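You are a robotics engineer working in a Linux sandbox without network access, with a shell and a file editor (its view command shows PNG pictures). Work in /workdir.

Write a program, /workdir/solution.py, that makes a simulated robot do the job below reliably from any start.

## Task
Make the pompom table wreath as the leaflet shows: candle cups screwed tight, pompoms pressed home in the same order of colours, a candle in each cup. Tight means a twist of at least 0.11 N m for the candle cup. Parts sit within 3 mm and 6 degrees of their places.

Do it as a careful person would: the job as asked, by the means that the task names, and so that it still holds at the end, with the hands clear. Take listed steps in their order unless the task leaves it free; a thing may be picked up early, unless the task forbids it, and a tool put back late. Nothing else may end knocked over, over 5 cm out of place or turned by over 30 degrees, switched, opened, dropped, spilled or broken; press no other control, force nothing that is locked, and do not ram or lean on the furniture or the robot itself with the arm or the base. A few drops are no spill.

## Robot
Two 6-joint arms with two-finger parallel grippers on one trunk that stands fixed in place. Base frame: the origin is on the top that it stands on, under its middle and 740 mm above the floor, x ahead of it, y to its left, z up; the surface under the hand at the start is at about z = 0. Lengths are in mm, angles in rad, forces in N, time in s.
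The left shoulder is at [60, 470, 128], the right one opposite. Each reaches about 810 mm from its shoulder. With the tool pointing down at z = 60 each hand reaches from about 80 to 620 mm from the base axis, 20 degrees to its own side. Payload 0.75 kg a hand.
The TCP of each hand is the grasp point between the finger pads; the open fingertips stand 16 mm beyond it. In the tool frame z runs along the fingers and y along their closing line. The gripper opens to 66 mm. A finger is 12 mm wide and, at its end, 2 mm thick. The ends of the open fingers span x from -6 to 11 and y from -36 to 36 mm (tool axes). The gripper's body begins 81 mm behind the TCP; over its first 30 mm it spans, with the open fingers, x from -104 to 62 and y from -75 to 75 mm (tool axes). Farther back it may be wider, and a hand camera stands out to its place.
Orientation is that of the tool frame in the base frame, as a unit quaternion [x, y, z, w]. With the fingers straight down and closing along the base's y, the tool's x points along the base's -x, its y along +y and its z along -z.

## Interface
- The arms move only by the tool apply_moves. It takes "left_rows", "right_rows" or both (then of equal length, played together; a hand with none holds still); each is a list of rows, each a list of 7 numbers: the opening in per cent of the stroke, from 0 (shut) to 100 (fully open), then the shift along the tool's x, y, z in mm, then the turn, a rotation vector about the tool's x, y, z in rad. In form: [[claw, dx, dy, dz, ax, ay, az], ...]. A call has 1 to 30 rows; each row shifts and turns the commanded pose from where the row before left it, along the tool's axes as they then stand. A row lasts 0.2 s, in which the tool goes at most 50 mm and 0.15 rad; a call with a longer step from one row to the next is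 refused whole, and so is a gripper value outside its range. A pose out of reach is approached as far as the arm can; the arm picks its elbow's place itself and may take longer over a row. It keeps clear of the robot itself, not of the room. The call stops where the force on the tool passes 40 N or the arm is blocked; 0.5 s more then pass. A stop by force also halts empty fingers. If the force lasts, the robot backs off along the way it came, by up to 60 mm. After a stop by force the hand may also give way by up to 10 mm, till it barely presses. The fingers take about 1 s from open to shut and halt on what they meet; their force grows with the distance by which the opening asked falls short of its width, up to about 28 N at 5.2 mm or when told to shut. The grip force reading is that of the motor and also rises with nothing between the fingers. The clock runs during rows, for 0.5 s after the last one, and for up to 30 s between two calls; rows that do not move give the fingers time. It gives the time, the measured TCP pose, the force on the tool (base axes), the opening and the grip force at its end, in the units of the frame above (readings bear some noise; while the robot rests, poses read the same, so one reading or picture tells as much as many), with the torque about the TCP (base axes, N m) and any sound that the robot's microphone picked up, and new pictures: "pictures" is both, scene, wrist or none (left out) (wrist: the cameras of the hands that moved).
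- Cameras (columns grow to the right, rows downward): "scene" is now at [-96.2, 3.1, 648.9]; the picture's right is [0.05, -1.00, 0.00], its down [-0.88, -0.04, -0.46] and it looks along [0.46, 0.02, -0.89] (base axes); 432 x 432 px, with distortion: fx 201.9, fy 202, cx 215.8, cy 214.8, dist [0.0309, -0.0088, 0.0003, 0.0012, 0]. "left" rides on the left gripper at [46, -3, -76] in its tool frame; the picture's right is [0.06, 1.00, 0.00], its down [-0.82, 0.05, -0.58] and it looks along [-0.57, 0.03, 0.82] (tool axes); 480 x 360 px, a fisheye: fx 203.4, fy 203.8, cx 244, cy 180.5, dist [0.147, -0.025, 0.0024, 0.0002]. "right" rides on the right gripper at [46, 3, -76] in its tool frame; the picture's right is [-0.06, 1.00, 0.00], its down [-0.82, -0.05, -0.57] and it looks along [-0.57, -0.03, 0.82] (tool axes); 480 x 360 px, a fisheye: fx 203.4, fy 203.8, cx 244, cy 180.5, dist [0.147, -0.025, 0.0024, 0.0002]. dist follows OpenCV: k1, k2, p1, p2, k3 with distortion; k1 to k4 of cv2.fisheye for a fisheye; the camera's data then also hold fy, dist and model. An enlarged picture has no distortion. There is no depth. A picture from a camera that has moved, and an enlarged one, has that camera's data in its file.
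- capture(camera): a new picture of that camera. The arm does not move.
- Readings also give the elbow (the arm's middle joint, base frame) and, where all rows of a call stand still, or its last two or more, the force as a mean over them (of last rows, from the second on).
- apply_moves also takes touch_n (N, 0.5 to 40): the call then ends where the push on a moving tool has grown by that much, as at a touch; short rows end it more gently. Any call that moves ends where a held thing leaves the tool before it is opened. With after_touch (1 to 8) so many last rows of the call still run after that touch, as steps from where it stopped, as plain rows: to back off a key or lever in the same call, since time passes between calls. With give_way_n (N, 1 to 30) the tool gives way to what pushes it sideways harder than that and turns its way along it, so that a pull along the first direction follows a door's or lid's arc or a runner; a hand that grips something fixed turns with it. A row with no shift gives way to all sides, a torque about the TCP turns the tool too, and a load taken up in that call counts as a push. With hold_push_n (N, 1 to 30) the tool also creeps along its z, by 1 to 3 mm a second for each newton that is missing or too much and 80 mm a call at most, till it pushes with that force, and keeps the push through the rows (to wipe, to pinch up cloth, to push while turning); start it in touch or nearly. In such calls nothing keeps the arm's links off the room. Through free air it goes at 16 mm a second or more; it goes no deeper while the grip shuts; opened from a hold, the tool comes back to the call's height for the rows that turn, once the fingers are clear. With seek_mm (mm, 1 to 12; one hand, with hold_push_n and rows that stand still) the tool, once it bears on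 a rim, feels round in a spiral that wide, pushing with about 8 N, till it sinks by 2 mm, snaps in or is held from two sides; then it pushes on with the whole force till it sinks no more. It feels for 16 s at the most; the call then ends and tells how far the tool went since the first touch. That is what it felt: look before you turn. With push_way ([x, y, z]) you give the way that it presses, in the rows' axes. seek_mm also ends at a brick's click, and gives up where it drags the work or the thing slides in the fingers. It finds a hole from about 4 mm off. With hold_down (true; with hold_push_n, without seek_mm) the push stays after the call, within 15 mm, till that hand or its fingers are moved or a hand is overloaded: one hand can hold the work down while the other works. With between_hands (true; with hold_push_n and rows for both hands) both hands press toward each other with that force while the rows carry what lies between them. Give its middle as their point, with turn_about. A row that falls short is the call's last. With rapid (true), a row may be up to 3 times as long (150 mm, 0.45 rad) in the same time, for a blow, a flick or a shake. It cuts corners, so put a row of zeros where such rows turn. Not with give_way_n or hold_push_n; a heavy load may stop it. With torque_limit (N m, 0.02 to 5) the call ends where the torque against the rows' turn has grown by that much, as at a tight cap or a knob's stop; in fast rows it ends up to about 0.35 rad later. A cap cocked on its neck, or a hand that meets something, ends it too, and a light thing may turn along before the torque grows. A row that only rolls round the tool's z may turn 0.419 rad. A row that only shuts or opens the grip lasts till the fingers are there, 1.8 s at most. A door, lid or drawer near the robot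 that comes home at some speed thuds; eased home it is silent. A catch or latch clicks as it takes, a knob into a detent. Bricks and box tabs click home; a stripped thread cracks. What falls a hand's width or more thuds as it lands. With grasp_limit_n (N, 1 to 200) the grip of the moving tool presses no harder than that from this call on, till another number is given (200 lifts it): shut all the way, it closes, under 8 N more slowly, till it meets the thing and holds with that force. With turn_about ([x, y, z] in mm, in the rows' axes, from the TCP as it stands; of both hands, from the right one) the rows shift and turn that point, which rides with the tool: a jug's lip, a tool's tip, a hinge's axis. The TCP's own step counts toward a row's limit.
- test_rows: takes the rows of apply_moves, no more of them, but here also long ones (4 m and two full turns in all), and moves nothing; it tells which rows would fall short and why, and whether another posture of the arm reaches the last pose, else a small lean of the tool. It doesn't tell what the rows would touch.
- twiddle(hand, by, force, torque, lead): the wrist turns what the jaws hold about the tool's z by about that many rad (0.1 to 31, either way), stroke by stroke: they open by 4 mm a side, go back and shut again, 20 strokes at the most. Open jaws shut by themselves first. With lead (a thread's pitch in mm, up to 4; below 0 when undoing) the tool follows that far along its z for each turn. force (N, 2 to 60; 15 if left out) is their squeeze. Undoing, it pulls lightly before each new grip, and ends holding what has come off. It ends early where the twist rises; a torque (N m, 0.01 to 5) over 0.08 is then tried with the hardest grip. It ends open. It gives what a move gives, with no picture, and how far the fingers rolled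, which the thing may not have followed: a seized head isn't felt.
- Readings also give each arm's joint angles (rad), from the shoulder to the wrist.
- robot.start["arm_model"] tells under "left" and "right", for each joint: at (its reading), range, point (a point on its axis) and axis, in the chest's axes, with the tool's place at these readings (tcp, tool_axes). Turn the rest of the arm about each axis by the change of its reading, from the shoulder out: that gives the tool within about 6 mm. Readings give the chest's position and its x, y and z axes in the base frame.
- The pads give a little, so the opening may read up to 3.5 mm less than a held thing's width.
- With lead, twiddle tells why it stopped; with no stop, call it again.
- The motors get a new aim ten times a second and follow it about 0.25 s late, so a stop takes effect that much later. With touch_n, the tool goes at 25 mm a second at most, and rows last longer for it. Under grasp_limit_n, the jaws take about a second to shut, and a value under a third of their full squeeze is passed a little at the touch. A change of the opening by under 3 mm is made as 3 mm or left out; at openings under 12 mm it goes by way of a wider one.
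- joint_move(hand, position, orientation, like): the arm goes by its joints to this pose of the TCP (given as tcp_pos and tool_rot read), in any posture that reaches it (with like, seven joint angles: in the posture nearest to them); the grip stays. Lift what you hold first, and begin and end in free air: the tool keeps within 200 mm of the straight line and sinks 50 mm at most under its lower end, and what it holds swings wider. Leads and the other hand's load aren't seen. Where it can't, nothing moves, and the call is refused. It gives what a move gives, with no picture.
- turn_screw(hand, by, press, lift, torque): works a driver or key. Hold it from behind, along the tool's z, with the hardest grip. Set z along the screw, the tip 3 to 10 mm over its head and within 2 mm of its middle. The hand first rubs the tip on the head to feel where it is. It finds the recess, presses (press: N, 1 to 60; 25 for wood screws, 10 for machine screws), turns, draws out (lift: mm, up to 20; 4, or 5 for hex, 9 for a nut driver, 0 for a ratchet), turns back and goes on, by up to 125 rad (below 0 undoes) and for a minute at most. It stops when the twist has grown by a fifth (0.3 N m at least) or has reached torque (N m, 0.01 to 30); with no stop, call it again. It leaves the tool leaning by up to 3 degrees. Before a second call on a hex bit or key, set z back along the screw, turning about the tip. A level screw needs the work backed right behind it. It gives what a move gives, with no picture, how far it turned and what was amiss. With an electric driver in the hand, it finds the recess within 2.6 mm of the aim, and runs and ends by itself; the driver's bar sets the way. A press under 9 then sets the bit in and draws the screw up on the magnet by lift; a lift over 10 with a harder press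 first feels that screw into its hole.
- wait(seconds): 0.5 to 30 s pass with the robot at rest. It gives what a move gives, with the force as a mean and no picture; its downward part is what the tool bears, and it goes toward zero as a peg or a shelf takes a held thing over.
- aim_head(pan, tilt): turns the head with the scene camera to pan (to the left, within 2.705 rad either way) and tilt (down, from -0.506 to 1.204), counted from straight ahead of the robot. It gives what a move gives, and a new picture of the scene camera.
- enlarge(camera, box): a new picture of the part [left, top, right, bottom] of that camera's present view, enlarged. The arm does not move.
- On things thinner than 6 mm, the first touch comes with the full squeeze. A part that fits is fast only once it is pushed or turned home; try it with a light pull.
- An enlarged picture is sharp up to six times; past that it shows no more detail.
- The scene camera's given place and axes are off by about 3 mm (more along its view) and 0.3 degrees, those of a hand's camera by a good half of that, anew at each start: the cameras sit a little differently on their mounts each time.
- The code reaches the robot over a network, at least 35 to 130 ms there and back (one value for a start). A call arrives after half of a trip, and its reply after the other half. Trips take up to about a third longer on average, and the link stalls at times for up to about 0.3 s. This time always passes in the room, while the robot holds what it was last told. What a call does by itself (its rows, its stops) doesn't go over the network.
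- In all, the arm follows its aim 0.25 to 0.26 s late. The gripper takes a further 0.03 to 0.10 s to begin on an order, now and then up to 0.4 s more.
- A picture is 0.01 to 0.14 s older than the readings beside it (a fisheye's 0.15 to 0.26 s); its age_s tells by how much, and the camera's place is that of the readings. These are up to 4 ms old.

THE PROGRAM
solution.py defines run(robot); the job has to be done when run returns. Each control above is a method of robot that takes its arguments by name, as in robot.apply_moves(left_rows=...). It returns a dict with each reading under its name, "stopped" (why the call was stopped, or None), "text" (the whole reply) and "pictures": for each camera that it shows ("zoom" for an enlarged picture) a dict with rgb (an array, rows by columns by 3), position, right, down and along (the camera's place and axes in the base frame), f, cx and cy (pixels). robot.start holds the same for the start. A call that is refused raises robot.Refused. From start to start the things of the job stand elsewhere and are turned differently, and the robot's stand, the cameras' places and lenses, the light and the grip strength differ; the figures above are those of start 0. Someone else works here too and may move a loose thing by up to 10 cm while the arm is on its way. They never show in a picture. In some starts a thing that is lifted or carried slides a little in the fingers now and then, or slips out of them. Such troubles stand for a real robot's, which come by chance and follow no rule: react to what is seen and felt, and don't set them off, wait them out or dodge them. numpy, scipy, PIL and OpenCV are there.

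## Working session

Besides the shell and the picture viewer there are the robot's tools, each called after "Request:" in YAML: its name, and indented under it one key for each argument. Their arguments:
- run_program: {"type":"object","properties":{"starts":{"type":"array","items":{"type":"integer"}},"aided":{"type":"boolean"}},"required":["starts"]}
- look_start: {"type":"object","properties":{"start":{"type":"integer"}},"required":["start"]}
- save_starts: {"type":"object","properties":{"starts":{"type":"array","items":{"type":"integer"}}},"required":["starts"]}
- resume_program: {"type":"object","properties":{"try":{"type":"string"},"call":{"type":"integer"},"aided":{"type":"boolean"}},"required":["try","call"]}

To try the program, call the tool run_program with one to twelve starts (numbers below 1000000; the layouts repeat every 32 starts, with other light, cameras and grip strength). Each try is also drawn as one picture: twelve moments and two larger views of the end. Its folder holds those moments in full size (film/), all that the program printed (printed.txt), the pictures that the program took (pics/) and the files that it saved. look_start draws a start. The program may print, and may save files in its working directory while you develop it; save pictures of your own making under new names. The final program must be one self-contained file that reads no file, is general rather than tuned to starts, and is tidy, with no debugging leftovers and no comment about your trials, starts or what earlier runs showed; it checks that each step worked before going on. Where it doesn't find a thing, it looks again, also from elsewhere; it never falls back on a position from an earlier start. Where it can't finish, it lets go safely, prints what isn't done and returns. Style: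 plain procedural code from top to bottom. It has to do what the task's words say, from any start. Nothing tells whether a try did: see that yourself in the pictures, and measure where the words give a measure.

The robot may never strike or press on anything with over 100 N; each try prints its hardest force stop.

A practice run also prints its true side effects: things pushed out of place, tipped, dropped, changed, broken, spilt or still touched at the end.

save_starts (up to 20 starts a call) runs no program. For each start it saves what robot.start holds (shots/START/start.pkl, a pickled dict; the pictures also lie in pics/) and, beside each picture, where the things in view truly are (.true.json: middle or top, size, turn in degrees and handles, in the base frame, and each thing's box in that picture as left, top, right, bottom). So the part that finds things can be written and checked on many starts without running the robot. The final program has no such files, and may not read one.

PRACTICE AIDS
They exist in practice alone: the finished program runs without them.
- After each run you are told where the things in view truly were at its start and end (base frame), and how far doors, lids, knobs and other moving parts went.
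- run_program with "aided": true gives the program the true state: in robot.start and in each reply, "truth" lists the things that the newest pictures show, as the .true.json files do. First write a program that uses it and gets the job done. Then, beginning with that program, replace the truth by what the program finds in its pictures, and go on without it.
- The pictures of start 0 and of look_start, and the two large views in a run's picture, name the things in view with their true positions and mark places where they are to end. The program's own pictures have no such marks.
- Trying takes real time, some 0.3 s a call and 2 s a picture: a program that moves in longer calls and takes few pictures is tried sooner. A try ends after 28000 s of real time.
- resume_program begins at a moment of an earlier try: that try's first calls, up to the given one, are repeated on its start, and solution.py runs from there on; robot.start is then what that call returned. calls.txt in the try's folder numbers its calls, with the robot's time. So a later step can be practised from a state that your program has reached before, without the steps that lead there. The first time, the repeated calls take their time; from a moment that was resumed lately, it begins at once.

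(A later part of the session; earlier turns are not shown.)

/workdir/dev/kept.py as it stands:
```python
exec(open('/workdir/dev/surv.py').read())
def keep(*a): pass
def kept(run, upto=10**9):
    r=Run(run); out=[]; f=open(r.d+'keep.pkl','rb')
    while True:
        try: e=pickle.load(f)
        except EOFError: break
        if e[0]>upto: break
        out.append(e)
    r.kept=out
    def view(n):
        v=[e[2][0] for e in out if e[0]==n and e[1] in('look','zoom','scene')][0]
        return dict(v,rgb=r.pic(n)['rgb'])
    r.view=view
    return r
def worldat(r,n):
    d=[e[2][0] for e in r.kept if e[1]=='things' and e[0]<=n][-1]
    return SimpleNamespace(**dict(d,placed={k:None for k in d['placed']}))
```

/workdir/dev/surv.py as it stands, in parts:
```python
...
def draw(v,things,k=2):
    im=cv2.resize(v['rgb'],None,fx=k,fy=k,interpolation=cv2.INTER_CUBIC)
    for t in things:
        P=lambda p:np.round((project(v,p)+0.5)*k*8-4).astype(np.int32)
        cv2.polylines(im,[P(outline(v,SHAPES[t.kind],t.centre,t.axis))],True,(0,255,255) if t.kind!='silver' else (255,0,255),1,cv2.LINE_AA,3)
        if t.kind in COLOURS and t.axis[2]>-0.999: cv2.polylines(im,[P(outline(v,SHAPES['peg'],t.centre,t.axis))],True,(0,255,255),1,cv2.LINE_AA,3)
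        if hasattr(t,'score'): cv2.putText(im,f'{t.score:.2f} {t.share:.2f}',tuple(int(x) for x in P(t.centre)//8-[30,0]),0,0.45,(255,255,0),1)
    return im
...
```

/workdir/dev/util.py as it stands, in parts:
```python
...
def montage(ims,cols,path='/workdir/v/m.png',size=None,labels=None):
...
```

Request:
run_program:
  starts: [3,12,0,27,4,5,7,9,10,11,14,16]
  aided: true

```text
start 3: the program ran to its end; ended at 687 s after 548 calls; force stops 0; side effects: wreath green1 is still touched; picture: runs/016_start3/film.png
truly, at the start (base frame, mm): battery candle middle [294.0, 335.0, 72.0], turned -90.0 degrees; battery candle middle [394.0, 335.0, 72.0], turned -90.0 degrees; battery candle middle [294.0, -395.0, 72.0], turned -90.0 degrees; battery candle middle [394.0, -395.0, 72.0], turned -90.0 degrees; candle cup middle [451.0, 328.0, 25.0], turned 106.0 degrees; candle cup middle [514.0, 147.0, 25.0], turned -124.0 degrees; candle cup middle [504.0, -235.0, 25.0], turned -90.0 degrees; candle cup middle [533.0, -330.0, 25.0], turned 142.0 degrees; wreath pompom middle [526.0, 287.0, 31.0], turned -137.0 degrees; wreath pompom middle [262.0, -445.0, 31.0], turned 0.0 degrees; wreath pompom middle [228.0, 153.0, 30.0], turned 19.0 degrees; wreath pompom middle [344.0, -235.0, 42.0], turned -90.0 degrees; wreath pompom middle [419.0, 175.0, 42.0], turned -90.0 degrees; wreath pompom middle [338.0, -348.0, 35.0], turned 166.0 degrees; wreath pompom middle [419.0, 250.0, 42.0], turned -90.0 degrees; wreath pompom middle [233.0, -238.0, 30.0], turned -35.0 degrees
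truly, at the end (base frame, mm): battery candle middle [294.0, 335.0, 72.0], turned -90.0 degrees; battery candle middle [394.0, 335.0, 72.0], turned -90.0 degrees; battery candle middle [294.0, -395.0, 72.0], turned -90.0 degrees; battery candle middle [394.0, -395.0, 72.0], turned -90.0 degrees; candle cup middle [288.0, 54.0, 47.0], turned 66.0 degrees; candle cup middle [454.0, 61.0, 47.0], turned -127.0 degrees; candle cup middle [461.0, -105.0, 47.0], turned -69.0 degrees; candle cup middle [295.0, -112.0, 47.0], turned 178.0 degrees; wreath pompom middle [415.0, 85.0, 46.0], turned 130.0 degrees; wreath pompom middle [373.0, -103.0, 130.0], turned -133.0 degrees; wreath pompom middle [264.0, 15.0, 46.0], turned 39.0 degrees; wreath pompom middle [334.0, -136.0, 46.0], turned 62.0 degrees; wreath pompom middle [419.0, 175.0, 42.0], turned -90.0 degrees; wreath pompom middle [338.0, -348.0, 35.0], turned 165.0 degrees; wreath pompom middle [419.0, 250.0, 42.0], turned -90.0 degrees; wreath pompom middle [233.0, -238.0, 30.0], turned -34.0 degrees
^^^^^^^^^^^^^^^^^^^^^
TimeoutError: cap

7

start 12: the program ran to its end; ended at 770 s after 491 calls; force stops 0; side effects: none; picture: runs/016_start12/film.png
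truly, at the start (base frame, mm): battery candle middle [294.0, 435.0, 72.0], turned -90.0 degrees; battery candle middle [394.0, 435.0, 72.0], turned -90.0 degrees; battery candle middle [294.0, -295.0, 72.0], turned -90.0 degrees; battery candle middle [394.0, -295.0, 72.0], turned -90.0 degrees; candle cup middle [364.0, 506.0, 25.0], turned -172.0 degrees; candle cup middle [504.0, 275.0, 25.0], turned -90.0 degrees; candle cup middle [496.0, -120.0, 25.0], turned -180.0 degrees; candle cup middle [516.0, -272.0, 25.0], turned 130.0 degrees; wreath pompom middle [456.0, 434.0, 30.0], turned 102.0 degrees; wreath pompom middle [344.0, -359.0, 30.0], turned -145.0 degrees; wreath pompom middle [228.0, 286.0, 30.0], turned -121.0 degrees; wreath pompom middle [344.0, -135.0, 42.0], turned -90.0 degrees; wreath pompom middle [419.0, 275.0, 42.0], turned -90.0 degrees; wreath pompom middle [456.0, -341.0, 30.0], turned 62.0 degrees; wreath pompom middle [232.0, 415.0, 30.0], turned -62.0 degrees; wreath pompom middle [269.0, -135.0, 42.0], turned -90.0 degrees
truly, at the end (base frame, mm): battery candle middle [294.0, 435.0, 72.0], turned -90.0 degrees; battery candle middle [394.0, 435.0, 72.0], turned -90.0 degrees; battery candle middle [294.0, -295.0, 72.0], turned -90.0 degrees; battery candle middle [394.0, -295.0, 72.0], turned -90.0 degrees; candle cup middle [295.0, 150.0, 47.0], turned 113.0 degrees; candle cup middle [460.0, 125.0, 47.0], turned -93.0 degrees; candle cup middle [435.0, -40.0, 47.0], turned -164.0 degrees; candle cup middle [270.0, -14.0, 47.0], turned 158.0 degrees; wreath pompom middle [426.0, 156.0, 46.0], turned 62.0 degrees; wreath pompom middle [466.0, -6.0, 46.0], turned -150.0 degrees; wreath pompom middle [264.0, 117.0, 46.0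], turned 71.0 degrees; wreath pompom middle [304.0, -46.0, 46.0], turned -86.0 degrees; wreath pompom middle [383.0, 172.0, 46.0], turned -21.0 degrees; wreath pompom middle [467.0, -334.0, 31.0], turned 34.0 degrees; wreath pompom middle [228.0, 403.0, 31.0], turned -111.0 degrees; wreath pompom middle [347.0, -61.0, 46.0], turned -65.0 degrees
^^^^^^^^^^^^^^^^^^^^^
TimeoutError: cap

10

start 0: the program ran to its end; ended at 842 s after 552 calls; force stops 0; side effects: wreath green2 is still touched; picture: runs/016_start0/film.png
truly, at the start (base frame, mm): battery candle middle [294.0, 385.0, 72.0], turned -90.0 degrees; battery candle middle [394.0, 385.0, 72.0], turned -90.0 degrees; battery candle middle [294.0, -345.0, 72.0], turned -90.0 degrees; battery candle middle [394.0, -345.0, 72.0], turned -90.0 degrees; candle cup middle [373.0, 494.0, 16.0], turned -5.0 degrees; candle cup middle [504.0, 225.0, 25.0], turned -90.0 degrees; candle cup middle [506.0, -170.0, 25.0], turned 99.0 degrees; candle cup middle [529.0, -314.0, 25.0], turned 125.0 degrees; wreath pompom middle [511.0, 353.0, 30.0], turned 43.0 degrees; wreath pompom middle [339.0, -399.0, 30.0], turned 43.0 degrees; wreath pompom middle [269.0, 225.0, 42.0], turned -90.0 degrees; wreath pompom middle [344.0, -185.0, 42.0], turned -90.0 degrees; wreath pompom middle [419.0, 225.0, 42.0], turned -90.0 degrees; wreath pompom middle [466.0, -306.0, 30.0], turned -132.0 degrees; wreath pompom middle [479.0, 426.0, 30.0], turned -120.0 degrees; wreath pompom middle [269.0, -185.0, 42.0], turned -90.0 degrees
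truly, at the end (base frame, mm): battery candle middle [294.0, 385.0, 72.0], turned -90.0 degrees; battery candle middle [394.0, 385.0, 72.0], turned -90.0 degrees; battery candle middle [294.0, -345.0, 72.0], turned -90.0 degrees; battery candle middle [394.0, -345.0, 72.0], turned -90.0 degrees; candle cup middle [298.0, -63.0, 47.0], turned 58.0 degrees; candle cup middle [464.0, 104.0, 47.0], turned -104.0 degrees; candle cup middle [465.0, -63.0, 47.0], turned 121.0 degrees; candle cup middle [529.0, -314.0, 25.0], turned 125.0 degrees; wreath pompom middle [521.0, 360.0, 31.0], turned 35.0 degrees; wreath pompom middle [344.0, -396.0, 30.0], turned 35.0 degrees; wreath pompom middle [423.0, 129.0, 63.0], turned -113.0 degrees; wreath pompom middle [344.0, -185.0, 42.0], turned -90.0 degrees; wreath pompom middle [419.0, 225.0, 42.0], turned -90.0 degrees; wreath pompom middle [457.0, -313.0, 31.0], turned -140.0 degrees; wreath pompom middle [472.0, 416.0, 31.0], turned -128.0 degrees; wreath pompom middle [269.0, -185.0, 42.0], turned -90.0 degrees
^^^^^^^^^^^^^^^^^^^^^
TimeoutError: cap

3

start 27: the program ran to its end; ended at 774 s after 514 calls; force stops 0; side effects: wreath red0 is still touched; picture: runs/016_start27/film.png
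truly, at the start (base frame, mm): battery candle middle [294.0, 385.0, 72.0], turned -90.0 degrees; battery candle middle [394.0, 385.0, 72.0], turned -90.0 degrees; battery candle middle [294.0, -345.0, 72.0], turned -90.0 degrees; battery candle middle [394.0, -345.0, 72.0], turned -90.0 degrees; candle cup middle [364.0, 444.0, 25.0], turned -164.0 degrees; candle cup middle [504.0, 225.0, 25.0], turned -90.0 degrees; candle cup middle [504.0, -185.0, 25.0], turned -90.0 degrees; candle cup middle [603.0, -234.0, 16.0], turned 90.0 degrees; wreath pompom middle [271.0, 332.0, 35.0], turned 85.0 degrees; wreath pompom middle [423.0, -401.0, 31.0], turned 95.0 degrees; wreath pompom middle [263.0, 186.0, 30.0], turned -28.0 degrees; wreath pompom middle [344.0, -185.0, 42.0], turned -90.0 degrees; wreath pompom middle [419.0, 225.0, 42.0], turned -90.0 degrees; wreath pompom middle [272.0, -519.0, 18.0], turned 121.0 degrees; wreath pompom middle [551.0, 293.0, 31.0], turned 14.0 degrees; wreath pompom middle [269.0, -185.0, 42.0], turned -90.0 degrees
truly, at the end (base frame, mm): battery candle middle [294.0, 385.0, 72.0], turned -90.0 degrees; battery candle middle [394.0, 385.0, 72.0], turned -90.0 degrees; battery candle middle [294.0, -345.0, 72.0], turned -90.0 degrees; battery candle middle [394.0, -345.0, 72.0], turned -90.0 degrees; candle cup middle [299.0, 102.0, 47.0], turned 105.0 degrees; candle cup middle [466.0, 102.0, 47.0], turned -113.0 degrees; candle cup middle [298.0, -64.0, 47.0], turned -54.0 degrees; candle cup middle [465.0, -65.0, 47.0], turned -91.0 degrees; wreath pompom middle [273.0, 64.0, 46.0], turned 89.0 degrees; wreath pompom middle [491.0, -27.0, 46.0], turned -72.0 degrees; wreath pompom middle [337.0, -90.0, 46.0], turned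 -76.0 degrees; wreath pompom middle [382.0, 137.0, 48.0], turned -7.0 degrees; wreath pompom middle [272.0, -519.0, 18.0], turned 121.0 degrees; wreath pompom middle [552.0, 293.0, 31.0], turned 14.0 degrees; wreath pompom middle [382.0, -99.0, 46.0], turned -97.0 degrees; wreath pompom middle [247.0, -300.0, 33.0], turned -131.0 degrees
^^^^^^^^^^^^^^^^^^^^^
TimeoutError: cap

10

start 4: the program ran to its end; ended at 731 s after 657 calls; force stops 0; side effects: wreath green2 is still touched; picture: runs/016_start4/film.png
truly, at the start (base frame, mm): battery candle middle [294.0, 385.0, 72.0], turned -90.0 degrees; battery candle middle [394.0, 385.0, 72.0], turned -90.0 degrees; battery candle middle [294.0, -345.0, 72.0], turned -90.0 degrees; battery candle middle [394.0, -345.0, 72.0], turned -90.0 degrees; candle cup middle [527.0, 332.0, 25.0], turned 66.0 degrees; candle cup middle [509.0, 234.0, 25.0], turned -47.0 degrees; candle cup middle [485.0, -194.0, 25.0], turned -58.0 degrees; candle cup middle [561.0, -343.0, 25.0], turned -121.0 degrees; wreath pompom middle [479.0, 407.0, 30.0], turned 84.0 degrees; wreath pompom middle [269.0, -260.0, 42.0], turned -90.0 degrees; wreath pompom middle [269.0, 225.0, 42.0], turned -90.0 degrees; wreath pompom middle [344.0, -185.0, 42.0], turned -90.0 degrees; wreath pompom middle [419.0, 225.0, 42.0], turned -90.0 degrees; wreath pompom middle [280.0, -402.0, 30.0], turned -148.0 degrees; wreath pompom middle [363.0, 522.0, 18.0], turned 170.0 degrees; wreath pompom middle [206.0, -143.0, 30.0], turned 126.0 degrees
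truly, at the end (base frame, mm): battery candle middle [294.0, 385.0, 72.0], turned -90.0 degrees; battery candle middle [394.0, 385.0, 72.0], turned -90.0 degrees; battery candle middle [294.0, -345.0, 72.0], turned -90.0 degrees; battery candle middle [394.0, -345.0, 72.0], turned -90.0 degrees; candle cup middle [527.0, 332.0, 25.0], turned 66.0 degrees; candle cup middle [509.0, 234.0, 25.0], turned -47.0 degrees; candle cup middle [485.0, -194.0, 25.0], turned -58.0 degrees; candle cup middle [561.0, -343.0, 25.0], turned -121.0 degrees; wreath pompom middle [426.0, 129.0, 46.0], turned 129.0 degrees; wreath pompom middle [269.0, -260.0, 42.0], turned -90.0 degrees; wreath pompom middle [267.0, 227.0, 107.0], turned -89.0 degrees; wreath pompom middle [490.0, -25.0, 46.0], turned -114.0 degrees; wreath pompom middle [132.0, 245.0, 18.0], turned 127.0 degrees; wreath pompom middle [269.0, -402.0, 31.0], turned -178.0 degrees; wreath pompom middle [363.0, 522.0, 18.0], turned 170.0 degrees; wreath pompom middle [381.0, -98.0, 46.0], turned 145.0 degrees
^^^^^^^^^^^^^^^^^^^^^
TimeoutError: cap

6

start 5: the program ran to its end; ended at 764 s after 584 calls; force stops 0; side effects: wreath green0 is still touched; picture: runs/016_start5/film.png
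truly, at the start (base frame, mm): battery candle middle [294.0, 385.0, 72.0], turned -90.0 degrees; battery candle middle [394.0, 385.0, 72.0], turned -90.0 degrees; battery candle middle [294.0, -345.0, 72.0], turned -90.0 degrees; battery candle middle [394.0, -345.0, 72.0], turned -90.0 degrees; candle cup middle [474.0, 438.0, 25.0], turned -1.0 degrees; candle cup middle [483.0, 204.0, 25.0], turned -102.0 degrees; candle cup middle [504.0, -185.0, 25.0], turned -90.0 degrees; candle cup middle [505.0, -370.0, 25.0], turned -23.0 degrees; wreath pompom middle [527.0, 281.0, 31.0], turned -173.0 degrees; wreath pompom middle [261.0, -413.0, 31.0], turned -45.0 degrees; wreath pompom middle [269.0, 225.0, 42.0], turned -90.0 degrees; wreath pompom middle [344.0, -185.0, 42.0], turned -90.0 degrees; wreath pompom middle [419.0, 225.0, 42.0], turned -90.0 degrees; wreath pompom middle [437.0, -488.0, 18.0], turned 147.0 degrees; wreath pompom middle [439.0, 354.0, 30.0], turned 169.0 degrees; wreath pompom middle [269.0, -185.0, 42.0], turned -90.0 degrees
truly, at the end (base frame, mm): battery candle middle [294.0, 385.0, 72.0], turned -90.0 degrees; battery candle middle [394.0, 385.0, 72.0], turned -90.0 degrees; battery candle middle [294.0, -345.0, 72.0], turned -90.0 degrees; battery candle middle [394.0, -345.0, 72.0], turned -90.0 degrees; candle cup middle [474.0, 438.0, 25.0], turned -1.0 degrees; candle cup middle [483.0, 204.0, 25.0], turned -102.0 degrees; candle cup middle [504.0, -185.0, 25.0], turned -90.0 degrees; candle cup middle [505.0, -370.0, 25.0], turned -23.0 degrees; wreath pompom middle [318.0, 528.0, 234.0], turned 105.0 degrees; wreath pompom middle [260.0, -413.0, 31.0], turned -45.0 degrees; wreath pompom middle [311.0, 91.0, 45.0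], turned -92.0 degrees; wreath pompom middle [344.0, -185.0, 42.0], turned -90.0 degrees; wreath pompom middle [266.0, 98.0, 45.0], turned -40.0 degrees; wreath pompom middle [437.0, -488.0, 18.0], turned 147.0 degrees; wreath pompom middle [439.0, 354.0, 30.0], turned 169.0 degrees; wreath pompom middle [273.0, -138.0, 45.0], turned -81.0 degrees
^^^^^^^^^^^^^^^^^^^^^
TimeoutError: cap

5

start 7: the program ran to its end; ended at 723 s after 625 calls; force stops 0; side effects: wreath red3 is still touched; picture: runs/016_start7/film.png
truly, at the start (base frame, mm): battery candle middle [294.0, 385.0, 72.0], turned -90.0 degrees; battery candle middle [394.0, 385.0, 72.0], turned -90.0 degrees; battery candle middle [294.0, -345.0, 72.0], turned -90.0 degrees; battery candle middle [394.0, -345.0, 72.0], turned -90.0 degrees; candle cup middle [476.0, 281.0, 25.0], turned 83.0 degrees; candle cup middle [504.0, 225.0, 25.0], turned -90.0 degrees; candle cup middle [497.0, -173.0, 25.0], turned 139.0 degrees; wreath pompom middle [500.0, 386.0, 30.0], turned 11.0 degrees; wreath pompom middle [269.0, -260.0, 42.0], turned -90.0 degrees; wreath pompom middle [174.0, 195.0, 18.0], turned -166.0 degrees; wreath pompom middle [344.0, -185.0, 42.0], turned -90.0 degrees; wreath pompom middle [419.0, 225.0, 42.0], turned -90.0 degrees; wreath pompom middle [480.0, -271.0, 30.0], turned 105.0 degrees; wreath pompom middle [409.0, 457.0, 30.0], turned -53.0 degrees; wreath pompom middle [222.0, -196.0, 30.0], turned 47.0 degrees; wreath pompom middle [488.0, -354.0, 30.0], turned 45.0 degrees
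truly, at the end (base frame, mm): battery candle middle [294.0, 385.0, 72.0], turned -90.0 degrees; battery candle middle [394.0, 385.0, 72.0], turned -90.0 degrees; battery candle middle [294.0, -345.0, 72.0], turned -90.0 degrees; battery candle middle [394.0, -345.0, 72.0], turned -90.0 degrees; candle cup middle [476.0, 281.0, 25.0], turned 83.0 degrees; candle cup middle [504.0, 225.0, 25.0], turned -90.0 degrees; candle cup middle [497.0, -173.0, 25.0], turned 139.0 degrees; candle cup middle [540.0, -213.0, 25.0], turned 131.0 degrees; wreath pompom middle [512.0, 383.0, 31.0], turned -19.0 degrees; wreath pompom middle [492.0, -27.0, 46.0], turned -11.0 degrees; wreath pompom middle [429.0, 127.0, 46.0], turned 94.0 degrees; wreath pompom middle [337.0, -90.0, 46.0], turned -65.0 degrees; wreath pompom middle [259.0, -97.0, 36.0], turned -11.0 degrees; wreath pompom middle [265.0, 19.0, 46.0], turned 115.0 degrees; wreath pompom middle [501.0, 18.0, 46.0], turned 10.0 degrees; wreath pompom middle [316.0, -522.0, 246.0], turned 124.0 degrees
^^^^^^^^^^^^^^^^^^^^^
TimeoutError: cap

7

start 9: the program ran to its end; ended at 720 s after 630 calls; force stops 0; side effects: wreath red2 is still touched; picture: runs/016_start9/film.png
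truly, at the start (base frame, mm): battery candle middle [294.0, 385.0, 72.0], turned -90.0 degrees; battery candle middle [394.0, 385.0, 72.0], turned -90.0 degrees; battery candle middle [294.0, -345.0, 72.0], turned -90.0 degrees; battery candle middle [394.0, -345.0, 72.0], turned -90.0 degrees; candle cup middle [464.0, 432.0, 25.0], turned 93.0 degrees; candle cup middle [518.0, 209.0, 25.0], turned 37.0 degrees; candle cup middle [492.0, -160.0, 25.0], turned 142.0 degrees; candle cup middle [540.0, -239.0, 25.0], turned -5.0 degrees; wreath pompom middle [219.0, 434.0, 30.0], turned -105.0 degrees; wreath pompom middle [226.0, -386.0, 31.0], turned -177.0 degrees; wreath pompom middle [269.0, 225.0, 42.0], turned -90.0 degrees; wreath pompom middle [344.0, -185.0, 42.0], turned -90.0 degrees; wreath pompom middle [419.0, 225.0, 42.0], turned -90.0 degrees; wreath pompom middle [461.0, -208.0, 34.0], turned 54.0 degrees; wreath pompom middle [271.0, 328.0, 39.0], turned -82.0 degrees; wreath pompom middle [269.0, -185.0, 42.0], turned -90.0 degrees
truly, at the end (base frame, mm): battery candle middle [294.0, 385.0, 72.0], turned -90.0 degrees; battery candle middle [394.0, 385.0, 72.0], turned -90.0 degrees; battery candle middle [294.0, -345.0, 72.0], turned -90.0 degrees; battery candle middle [394.0, -345.0, 72.0], turned -90.0 degrees; candle cup middle [518.0, 209.0, 25.0], turned 37.0 degrees; candle cup middle [492.0, -160.0, 25.0], turned 142.0 degrees; candle cup middle [540.0, -239.0, 25.0], turned -5.0 degrees; wreath pompom middle [219.0, 434.0, 30.0], turned -105.0 degrees; wreath pompom middle [489.0, -28.0, 46.0], turned 138.0 degrees; wreath pompom middle [274.0, 68.0, 46.0], turned -105.0 degrees; wreath pompom middle [334.0, -88.0, 46.0],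 turned -76.0 degrees; wreath pompom middle [385.0, 138.0, 46.0], turned -95.0 degrees; wreath pompom middle [460.0, -210.0, 34.0], turned 55.0 degrees; wreath pompom middle [498.0, 18.0, 65.0], turned -101.0 degrees; wreath pompom middle [122.0, -260.0, 18.0], turned -17.0 degrees; wreath pompom middle [424.0, -91.0, 46.0], turned 167.0 degrees
^^^^^^^^^^^^^^^^^^^^^
TimeoutError: cap

7

start 10: the program ran to its end; ended at 704 s after 701 calls; force stops 0; side effects: wreath red1 is still touched; picture: runs/016_start10/film.png
truly, at the start (base frame, mm): battery candle middle [294.0, 385.0, 72.0], turned -90.0 degrees; battery candle middle [394.0, 385.0, 72.0], turned -90.0 degrees; battery candle middle [294.0, -345.0, 72.0], turned -90.0 degrees; battery candle middle [394.0, -345.0, 72.0], turned -90.0 degrees; candle cup middle [532.0, 317.0, 25.0], turned 123.0 degrees; candle cup middle [504.0, 225.0, 25.0], turned -90.0 degrees; candle cup middle [481.0, -157.0, 25.0], turned 14.0 degrees; candle cup middle [551.0, -295.0, 25.0], turned 47.0 degrees; wreath pompom middle [348.0, 460.0, 31.0], turned 152.0 degrees; wreath pompom middle [323.0, -528.0, 22.0], turned 68.0 degrees; wreath pompom middle [60.0, 175.0, 18.0], turned -105.0 degrees; wreath pompom middle [344.0, -185.0, 42.0], turned -90.0 degrees; wreath pompom middle [419.0, 225.0, 42.0], turned -90.0 degrees; wreath pompom middle [303.0, -402.0, 31.0], turned 15.0 degrees; wreath pompom middle [429.0, 346.0, 30.0], turned 68.0 degrees; wreath pompom middle [164.0, -164.0, 18.0], turned 177.0 degrees
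truly, at the end (base frame, mm): battery candle middle [294.0, 385.0, 72.0], turned -90.0 degrees; battery candle middle [394.0, 385.0, 72.0], turned -90.0 degrees; battery candle middle [294.0, -345.0, 72.0], turned -90.0 degrees; battery candle middle [394.0, -345.0, 72.0], turned -90.0 degrees; candle cup middle [532.0, 317.0, 25.0], turned 123.0 degrees; candle cup middle [504.0, 225.0, 25.0], turned -90.0 degrees; candle cup middle [481.0, -157.0, 25.0], turned 14.0 degrees; candle cup middle [551.0, -295.0, 25.0], turned 47.0 degrees; wreath pompom middle [348.0, 460.0, 31.0], turned 152.0 degrees; wreath pompom middle [491.0, -27.0, 46.0], turned -128.0 degrees; wreath pompom middle [428.0, 128.0, 46.0], turned 46.0 degrees; wreath pompom middle [336.0, -90.0, 46.0], turned -92.0 degrees; wreath pompom middle [264.0, 20.0, 46.0], turned -138.0 degrees; wreath pompom middle [321.0, -522.0, 242.0], turned 135.0 degrees; wreath pompom middle [429.0, 346.0, 30.0], turned 68.0 degrees; wreath pompom middle [164.0, -164.0, 18.0], turned 177.0 degrees
^^^^^^^^^^^^^^^^^^^^^
TimeoutError: cap

6

start 11: the program ran to its end; ended at 725 s after 684 calls; force stops 0; side effects: wreath green2 is still touched; picture: runs/016_start11/film.png
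truly, at the start (base frame, mm): battery candle middle [294.0, 385.0, 72.0], turned -90.0 degrees; battery candle middle [394.0, 385.0, 72.0], turned -90.0 degrees; battery candle middle [294.0, -345.0, 72.0], turned -90.0 degrees; battery candle middle [394.0, -345.0, 72.0], turned -90.0 degrees; candle cup middle [539.0, 393.0, 25.0], turned 131.0 degrees; candle cup middle [496.0, 234.0, 25.0], turned -135.0 degrees; candle cup middle [504.0, -185.0, 25.0], turned -90.0 degrees; candle cup middle [513.0, -245.0, 25.0], turned -90.0 degrees; wreath pompom middle [236.0, 428.0, 31.0], turned -82.0 degrees; wreath pompom middle [239.0, -408.0, 31.0], turned 154.0 degrees; wreath pompom middle [269.0, 225.0, 42.0], turned -91.0 degrees; wreath pompom middle [344.0, -185.0, 42.0], turned -90.0 degrees; wreath pompom middle [419.0, 225.0, 42.0], turned -90.0 degrees; wreath pompom middle [237.0, -304.0, 31.0], turned 136.0 degrees; wreath pompom middle [399.0, 523.0, 22.0], turned 120.0 degrees; wreath pompom middle [269.0, -185.0, 42.0], turned -90.0 degrees
truly, at the end (base frame, mm): battery candle middle [294.0, 385.0, 72.0], turned -90.0 degrees; battery candle middle [394.0, 385.0, 72.0], turned -90.0 degrees; battery candle middle [294.0, -345.0, 72.0], turned -90.0 degrees; battery candle middle [394.0, -345.0, 72.0], turned -90.0 degrees; candle cup middle [539.0, 393.0, 25.0], turned 131.0 degrees; candle cup middle [496.0, 234.0, 25.0], turned -135.0 degrees; candle cup middle [504.0, -185.0, 25.0], turned -90.0 degrees; candle cup middle [513.0, -245.0, 25.0], turned -90.0 degrees; wreath pompom middle [236.0, 427.0, 31.0], turned -82.0 degrees; wreath pompom middle [440.0, -76.0, 46.0], turned -105.0 degrees; wreath pompom middle [415.0, 90.0, 49.0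], turned -108.0 degrees; wreath pompom middle [274.0, -100.0, 46.0], turned -102.0 degrees; wreath pompom middle [231.0, 24.0, 46.0], turned -147.0 degrees; wreath pompom middle [237.0, -305.0, 31.0], turned 136.0 degrees; wreath pompom middle [399.0, 523.0, 22.0], turned 120.0 degrees; wreath pompom middle [124.0, -193.0, 25.0], turned 116.0 degrees
^^^^^^^^^^^^^^^^^^^^^
TimeoutError: cap

6

start 14: the program ran to its end; ended at 670 s after 632 calls; force stops 0; side effects: wreath green2 is still touched; picture: runs/016_start14/film.png
truly, at the start (base frame, mm): battery candle middle [294.0, 385.0, 72.0], turned -90.0 degrees; battery candle middle [394.0, 385.0, 72.0], turned -90.0 degrees; battery candle middle [294.0, -345.0, 72.0], turned -90.0 degrees; battery candle middle [394.0, -345.0, 72.0], turned -90.0 degrees; candle cup middle [471.0, 381.0, 25.0], turned 129.0 degrees; candle cup middle [504.0, 225.0, 25.0], turned -90.0 degrees; candle cup middle [475.0, -188.0, 25.0], turned 69.0 degrees; candle cup middle [520.0, -301.0, 25.0], turned -27.0 degrees; wreath pompom middle [226.0, 357.0, 31.0], turned -11.0 degrees; wreath pompom middle [368.0, -518.0, 18.0], turned 49.0 degrees; wreath pompom middle [206.0, 204.0, 31.0], turned -119.0 degrees; wreath pompom middle [344.0, -185.0, 42.0], turned -90.0 degrees; wreath pompom middle [460.0, 229.0, 33.0], turned -3.0 degrees; wreath pompom middle [459.0, -342.0, 31.0], turned 37.0 degrees; wreath pompom middle [490.0, 284.0, 31.0], turned -74.0 degrees; wreath pompom middle [233.0, -193.0, 30.0], turned -95.0 degrees
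truly, at the end (base frame, mm): battery candle middle [294.0, 385.0, 72.0], turned -90.0 degrees; battery candle middle [394.0, 385.0, 72.0], turned -90.0 degrees; battery candle middle [294.0, -345.0, 72.0], turned -90.0 degrees; battery candle middle [394.0, -345.0, 72.0], turned -90.0 degrees; candle cup middle [471.0, 381.0, 25.0], turned 129.0 degrees; candle cup middle [504.0, 225.0, 25.0], turned -90.0 degrees; candle cup middle [475.0, -188.0, 25.0], turned 69.0 degrees; candle cup middle [520.0, -301.0, 25.0], turned -27.0 degrees; wreath pompom middle [227.0, 357.0, 31.0], turned -11.0 degrees; wreath pompom middle [490.0, -28.0, 46.0], turned 74.0 degrees; wreath pompom middle [426.0, 126.0, 47.0], turned -108.0 degrees; wreath pompom middle [335.0, -92.0, 46.0], turned -83.0 degrees; wreath pompom middle [460.0, 229.0, 33.0], turned -3.0 degrees; wreath pompom middle [499.0, 17.0, 46.0], turned 135.0 degrees; wreath pompom middle [122.0, -260.0, 18.0], turned -137.0 degrees; wreath pompom middle [263.0, 18.0, 46.0], turned 162.0 degrees
^^^^^^^^^^^^^^^^^^^^^
TimeoutError: cap

8

start 16: the program ran to its end; ended at 757 s after 568 calls; force stops 0; side effects: none; picture: runs/016_start16/film.png
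truly, at the start (base frame, mm): battery candle middle [294.0, 385.0, 72.0], turned -90.0 degrees; battery candle middle [394.0, 385.0, 72.0], turned -90.0 degrees; battery candle middle [294.0, -345.0, 72.0], turned -90.0 degrees; battery candle middle [394.0, -345.0, 72.0], turned -90.0 degrees; candle cup middle [488.0, 339.0, 25.0], turned -12.0 degrees; candle cup middle [485.0, 195.0, 25.0], turned -180.0 degrees; candle cup middle [484.0, -180.0, 25.0], turned 122.0 degrees; candle cup middle [540.0, -256.0, 25.0], turned 61.0 degrees; wreath pompom middle [221.0, 419.0, 30.0], turned 56.0 degrees; wreath pompom middle [269.0, -260.0, 42.0], turned -90.0 degrees; wreath pompom middle [246.0, 212.0, 42.0], turned 120.0 degrees; wreath pompom middle [344.0, -185.0, 42.0], turned -90.0 degrees; wreath pompom middle [419.0, 225.0, 42.0], turned -90.0 degrees; wreath pompom middle [330.0, -401.0, 30.0], turned 80.0 degrees; wreath pompom middle [308.0, 450.0, 30.0], turned -65.0 degrees; wreath pompom middle [214.0, -161.0, 30.0], turned 117.0 degrees
truly, at the end (base frame, mm): battery candle middle [294.0, 385.0, 72.0], turned -90.0 degrees; battery candle middle [394.0, 385.0, 72.0], turned -90.0 degrees; battery candle middle [294.0, -345.0, 72.0], turned -90.0 degrees; battery candle middle [394.0, -345.0, 72.0], turned -90.0 degrees; candle cup middle [488.0, 339.0, 25.0], turned -12.0 degrees; candle cup middle [485.0, 195.0, 25.0], turned -180.0 degrees; candle cup middle [484.0, -180.0, 25.0], turned 122.0 degrees; candle cup middle [540.0, -256.0, 25.0], turned 61.0 degrees; wreath pompom middle [232.0, 425.0, 31.0], turned 28.0 degrees; wreath pompom middle [338.0, -92.0, 46.0], turned -76.0 degrees; wreath pompom middle [424.0, 128.0, 46.0], turned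 119.0 degrees; wreath pompom middle [271.0, 61.0, 46.0], turned -78.0 degrees; wreath pompom middle [379.0, 136.0, 46.0], turned 166.0 degrees; wreath pompom middle [263.0, 16.0, 46.0], turned -92.0 degrees; wreath pompom middle [307.0, 438.0, 31.0], turned -94.0 degrees; wreath pompom middle [383.0, -100.0, 46.0], turned 118.0 degrees
^^^^^^^^^^^^^^^^^^^^^
TimeoutError: cap

9
```

```bash
cd /workdir; for s in 3 12 0 27 4 5 7 9 10 11 14 16; do echo "== $s"; grep "TROUBLE\|GIVE\|FASTENED\|DRAG\|dragged\|REST" runs/016_start$s/dbg.txt | sed -e 's/FASTENED/F/;s/TROUBLE/T/;s/ True.*//;s/ part//;s/REST [0-9.]*/R/;s/ c0.0//' | cut -c1-70 | tr '\n' ';'; echo; done
```

```text
== 3
[52] DRAG [-0.01, -0.04, -0.0] [-4.0, 8.0, 0.1] [-118.0, 0.66, 33.0];[62] dragged [-4.87, 4.22, 0.08];[111] F cup 2;[120] R cup(-256.9,285.3,15.7);[175] F cup 6;[224] F cup 10;[278] F cup 14;[308] F green 3;[319] R gre(-256.9,285.3,22.0 T68/106);[353] F green 7;[382] T the place for the green isn't where it was;[411] T the place for the green isn't where it was;[453] F green 11;[465] T no clear way;[494] T the place for the green isn't where it was;[523] T the place for the green isn't where it was;
== 12
[99] F cup 2;[148] F cup 6;[199] F cup 10;[199] DRAG [-6.53, 0.71, 0.02] [-16.0, -16.0, -0.2] [-0.99, -118.0, 33;[209] dragged [-18.84, -14.75, -0.15];[259] F cup 14;[270] R gre(-259.5,81.4,22.0 T68/101);[304] F green 3;[314] R gre(-259.5,181.4,22.0 T68/141);[348] F green 7;[375] F green 11;[386] R gre(-259.6,-268.6,22.0 T68/-35);[418] F green 15;[447] F red 12;[490] F red 4;
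== 0
[67] R cup(-260.2,127.5,19.2 T15/67);[124] F cup 2;[147] R cup(-260.2,127.5,16.1 T90/101);[164] R cup(-260.2,127.5,15.7);[183] R cup(-260.2,127.5,15.7);[199] R cup(-260.2,127.5,16.1 T90/136);[226] R cup(-260.2,127.5,19.2 T15/101);[243] R cup(-260.2,127.5,19.2 T15/67);[265] R cup(-260.2,127.5,19.2 T15/101);[281] R cup(-260.2,127.5,19.2 T15/67);[302] R cup(-260.2,127.5,19.2 T15/101);[320] R cup(-260.2,127.5,19.2 T15/67);[342] R cup(-260.2,127.5,19.2 T15/101);[386] GIVE UP ('cup', 6);[386] R cup(-235.5,-22.5,15.7);[442] F cup 10;[490] F cup 14;[528] R gre(-260.2,127.5,22.0 T68/101);    play_aims(arm, friction_aims(arm, points + np.outer(forces, GIVE *;
== 27
[100] F cup 2;[146] F cup 6;[195] F cup 10;[213] R cup(-261.3,-223.7,16.1 T90/-69);[233] R cup(-261.3,-223.7,15.7);[254] R cup(-261.3,-223.7,19.2 T15/-69);[311] F cup 14;[344] F green 3;[355] R gre(-260.1,226.3,22.0 T68/72);[389] F green 7;[418] F green 11;[434] R gre(-261.3,-223.7,22.0 T68/-104);[467] F green 15;[494] F red 12;
== 4
[75] R sil(-259.0,-267.9,22.0 T68/-106);[109] F silver 13;[136] F green 15;[148] R red(-260.2,232.1,22.0 T68/106);[168] T the place for the red isn't where it was;[197] T the place for the red isn't where it was;[226] T the place for the red isn't where it was;[255] T the place for the red isn't where it was;[284] T the place for the red isn't where it was;[313] T the place for the red isn't where it was;[342] T the place for the red isn't where it was;[371] T the place for the red isn't where it was;[400] T the place for the red isn't where it was;[429] T the place for the red isn't where it was;[458] T the place for the red isn't where it was;[458] GIVE UP ('red', 0);[482] R red(-259.0,-267.9,22.0 T68/-106);[515] F silver 1;[528] R gre(-259.9,132.1,22.0 T68/101);[560] F green 3;[589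] F red 12;[598] R sil(-234.6,-17.9,22.0 T68/32);[615] R sil(-259.9,132.1,22.0 T68/101);[649] F silver 5;
== 5
[80] F red 12;[105] R sil(-253.1,183.9,29.3 T45/69);[124] R sil(-253.1,183.9,22.0 T68/69);[146] T the place for the silver isn't where it was;[188] F silver 1;[213] F green 3;[242] F red 4;[253] R sil(-253.1,233.9,22.0 T68/106);[283] R sil(-253.1,233.9,22.0 T68/106);[319] F silver 5;[336] T the place for the green isn't where it was;[340] T the arm fell short;[368] T the place for the green isn't where it was;[397] T the place for the green isn't where it was;[426] T the place for the green isn't where it was;[455] T the place for the green isn't where it was;[484] T the place for the green isn't where it was;[513] T the place for the green isn't where it was;[542] T the place for the green isn't where it was;[571] T the place for the green isn't where it was;
== 7
[78] F green 11;[105] F red 8 False 148.8;[105] T the red didn't go home;[159] F red 8;[188] F silver 9;[215] F green 15;[243] F red 0;[272] F silver 13;[302] F green 3;[311] R red(-263.7,-272.0,22.0 T68/-141);[332] T the place for the red isn't where it was;[361] T the place for the red isn't where it was;[390] T the place for the red isn't where it was;[419] T the place for the red isn't where it was;[448] T the place for the red isn't where it was;[477] T the place for the red isn't where it was;[506] T the place for the red isn't where it was;[535] T the place for the red isn't where it was;[564] T the place for the red isn't where it was;[593] T the place for the red isn't where it was;[622] T the place for the red isn't where it was;[622] GIVE UP ('red', 12);
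== 9
[77] F silver 5;[103] F green 7;[130] F red 4;[159] F silver 9;[188] F green 11;[210] T the place for the red isn't where it was;[239] T the place for the red isn't where it was;[268] T the place for the red isn't where it was;[297] T the place for the red isn't where it was;[326] T the place for the red isn't where it was;[352] R red(-257.0,225.0,22.0 T68/106);[371] T the place for the red isn't where it was;[400] T the place for the red isn't where it was;[429] T the place for the red isn't where it was;[458] T the place for the red isn't where it was;[487] T the place for the red isn't where it was;[516] T the place for the red isn't where it was;[516] GIVE UP ('red', 8);[540] R red(-258.0,-275.0,22.0 T68/-106);[574] F silver 13;[614] F green 15;
== 10
[81] F green 11;[107] F red 8;[132] F silver 9;[159] F green 15;[173] T the place for the red isn't where it was;[202] T the place for the red isn't where it was;[231] T the place for the red isn't where it was;[260] T the place for the red isn't where it was;[289] T the place for the red isn't where it was;[318] T the place for the red isn't where it was;[347] T the place for the red isn't where it was;[376] T the place for the red isn't where it was;[405] T the place for the red isn't where it was;[434] T the place for the red isn't where it was;[463] T the place for the red isn't where it was;[492] T the place for the red isn't where it was;[492] GIVE UP ('red', 0);[516] R red(-258.4,-321.5,22.0 T68/-111);[563] F silver 13;[593] F green 3;[608] T the place for the red isn't where it was;[637] T the place for the red isn't where it was;[666] T the place for the red isn't where it was;[695] T the place for the red isn't where it was;
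== 11
[80] F green 11;[108] F red 8;[120] R sil(-262.5,-220.4,22.0 T68/-104);[150] F silver 9;[159] R gre(-262.5,-220.4,22.0 T68/-69);[195] F green 15;[208] T the place for the red isn't where it was;[237] T the place for the red isn't where it was;[266] T the place for the red isn't where it was;[295] T the place for the red isn't where it was;[324] T the place for the red isn't where it was;[353] T the place for the red isn't where it was;[382] T the place for the red isn't where it was;[411] T the place for the red isn't where it was;[440] T the place for the red isn't where it was;[469] T the place for the red isn't where it was;[498] T the place for the red isn't where it was;[527] T the place for the red isn't where it was;[527] GIVE UP ('red', 0);[551] R red(-262.5,-220.4,22.0 T68/-104);[569] R sil(-262.4,-320.4,22.0 T68/-180);[600] R sil(-262.4,-320.4,22.0 T68/-111);[620] T the place for the silver isn't where it was;[662] F silver 13;
== 14
[80] F red 8;[107] F silver 9;[135] F green 11;[164] F red 0;[198] F silver 13;[226] F green 15;[241] R red(-237.5,-20.7,22.0 T68/-66);[264] T the place for the red isn't where it was;[293] T the place for the red isn't where it was;[322] T the place for the red isn't where it was;[351] T the place for the red isn't where it was;[380] T the place for the red isn't where it was;[409] T the place for the red isn't where it was;[438] T the place for the red isn't where it was;[467] T the place for the red isn't where it was;[496] T the place for the red isn't where it was;[525] T the place for the red isn't where it was;[554] T the place for the red isn't where it was;[554] GIVE UP ('red', 12);[578] R red(-261.7,-270.8,22.0 T68/-106);[613] F silver 1;
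== 16
[77] F green 3;[105] F red 12;[133] F silver 1;[139] T the arm fell short;[181] F green 7;[205] R red(-259.9,227.2,22.0 T68/106);[235] F red 4 False 339.2;[235] T the red didn't go home;[259] R red(-259.9,227.2,22.0 T68/106);[295] F red 4;[321] F silver 5;[349] F green 11;[354] T the red can't be gripped where it lies;[395] F red 8;[406] R sil(-262.7,-272.8,22.0 T68/-106);[414] T the silver isn't where it was seen;[458] F silver 9;[463] T the green can't be gripped where it lies;[481] T the green can't be gripped where it lies;[499] T the green can't be gripped where it lies;[517] T the green can't be gripped where it lies;[535] T the green can't be gripped where it lies;[553] T the green can't be gripped where it lies;
```

```bash
cd /workdir; cat > dev/multi.py <<'EOF'
# multi.py run start:call ...
exec(open('/workdir/dev/kept.py').read())
import sys
ims=[];lab=[];R={}
for a in sys.argv[2:]:
    s,n=a.split(':'); n=int(n)
    r=R.setdefault(s,None) or kept(f'{sys.argv[1]}_start{s}'); R[s]=r
    n=max(e[0] for e in r.kept if e[0]<=n and e[1] in('look','zoom','scene'))
    v=r.view(n); th=[e[2][0] for e in r.kept if e[0]==n and e[1]=='load']
    im=draw(v,th,1)
    for p in v.get('holes',{}).values(): cv2.circle(im,tuple(int(x) for x in p),7,(0,255,0),1)
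    ims.append(im); lab.append(f'{s}:{n}')
montage(ims,int(__import__('os').environ.get('C',min(3,len(ims)))),labels=lab)
EOF
python3 dev/multi.py 016 4:168 7:332 9:210 10:173 5:336 3:382 11:208 14:264 11:620
```

```text
(no output)
```

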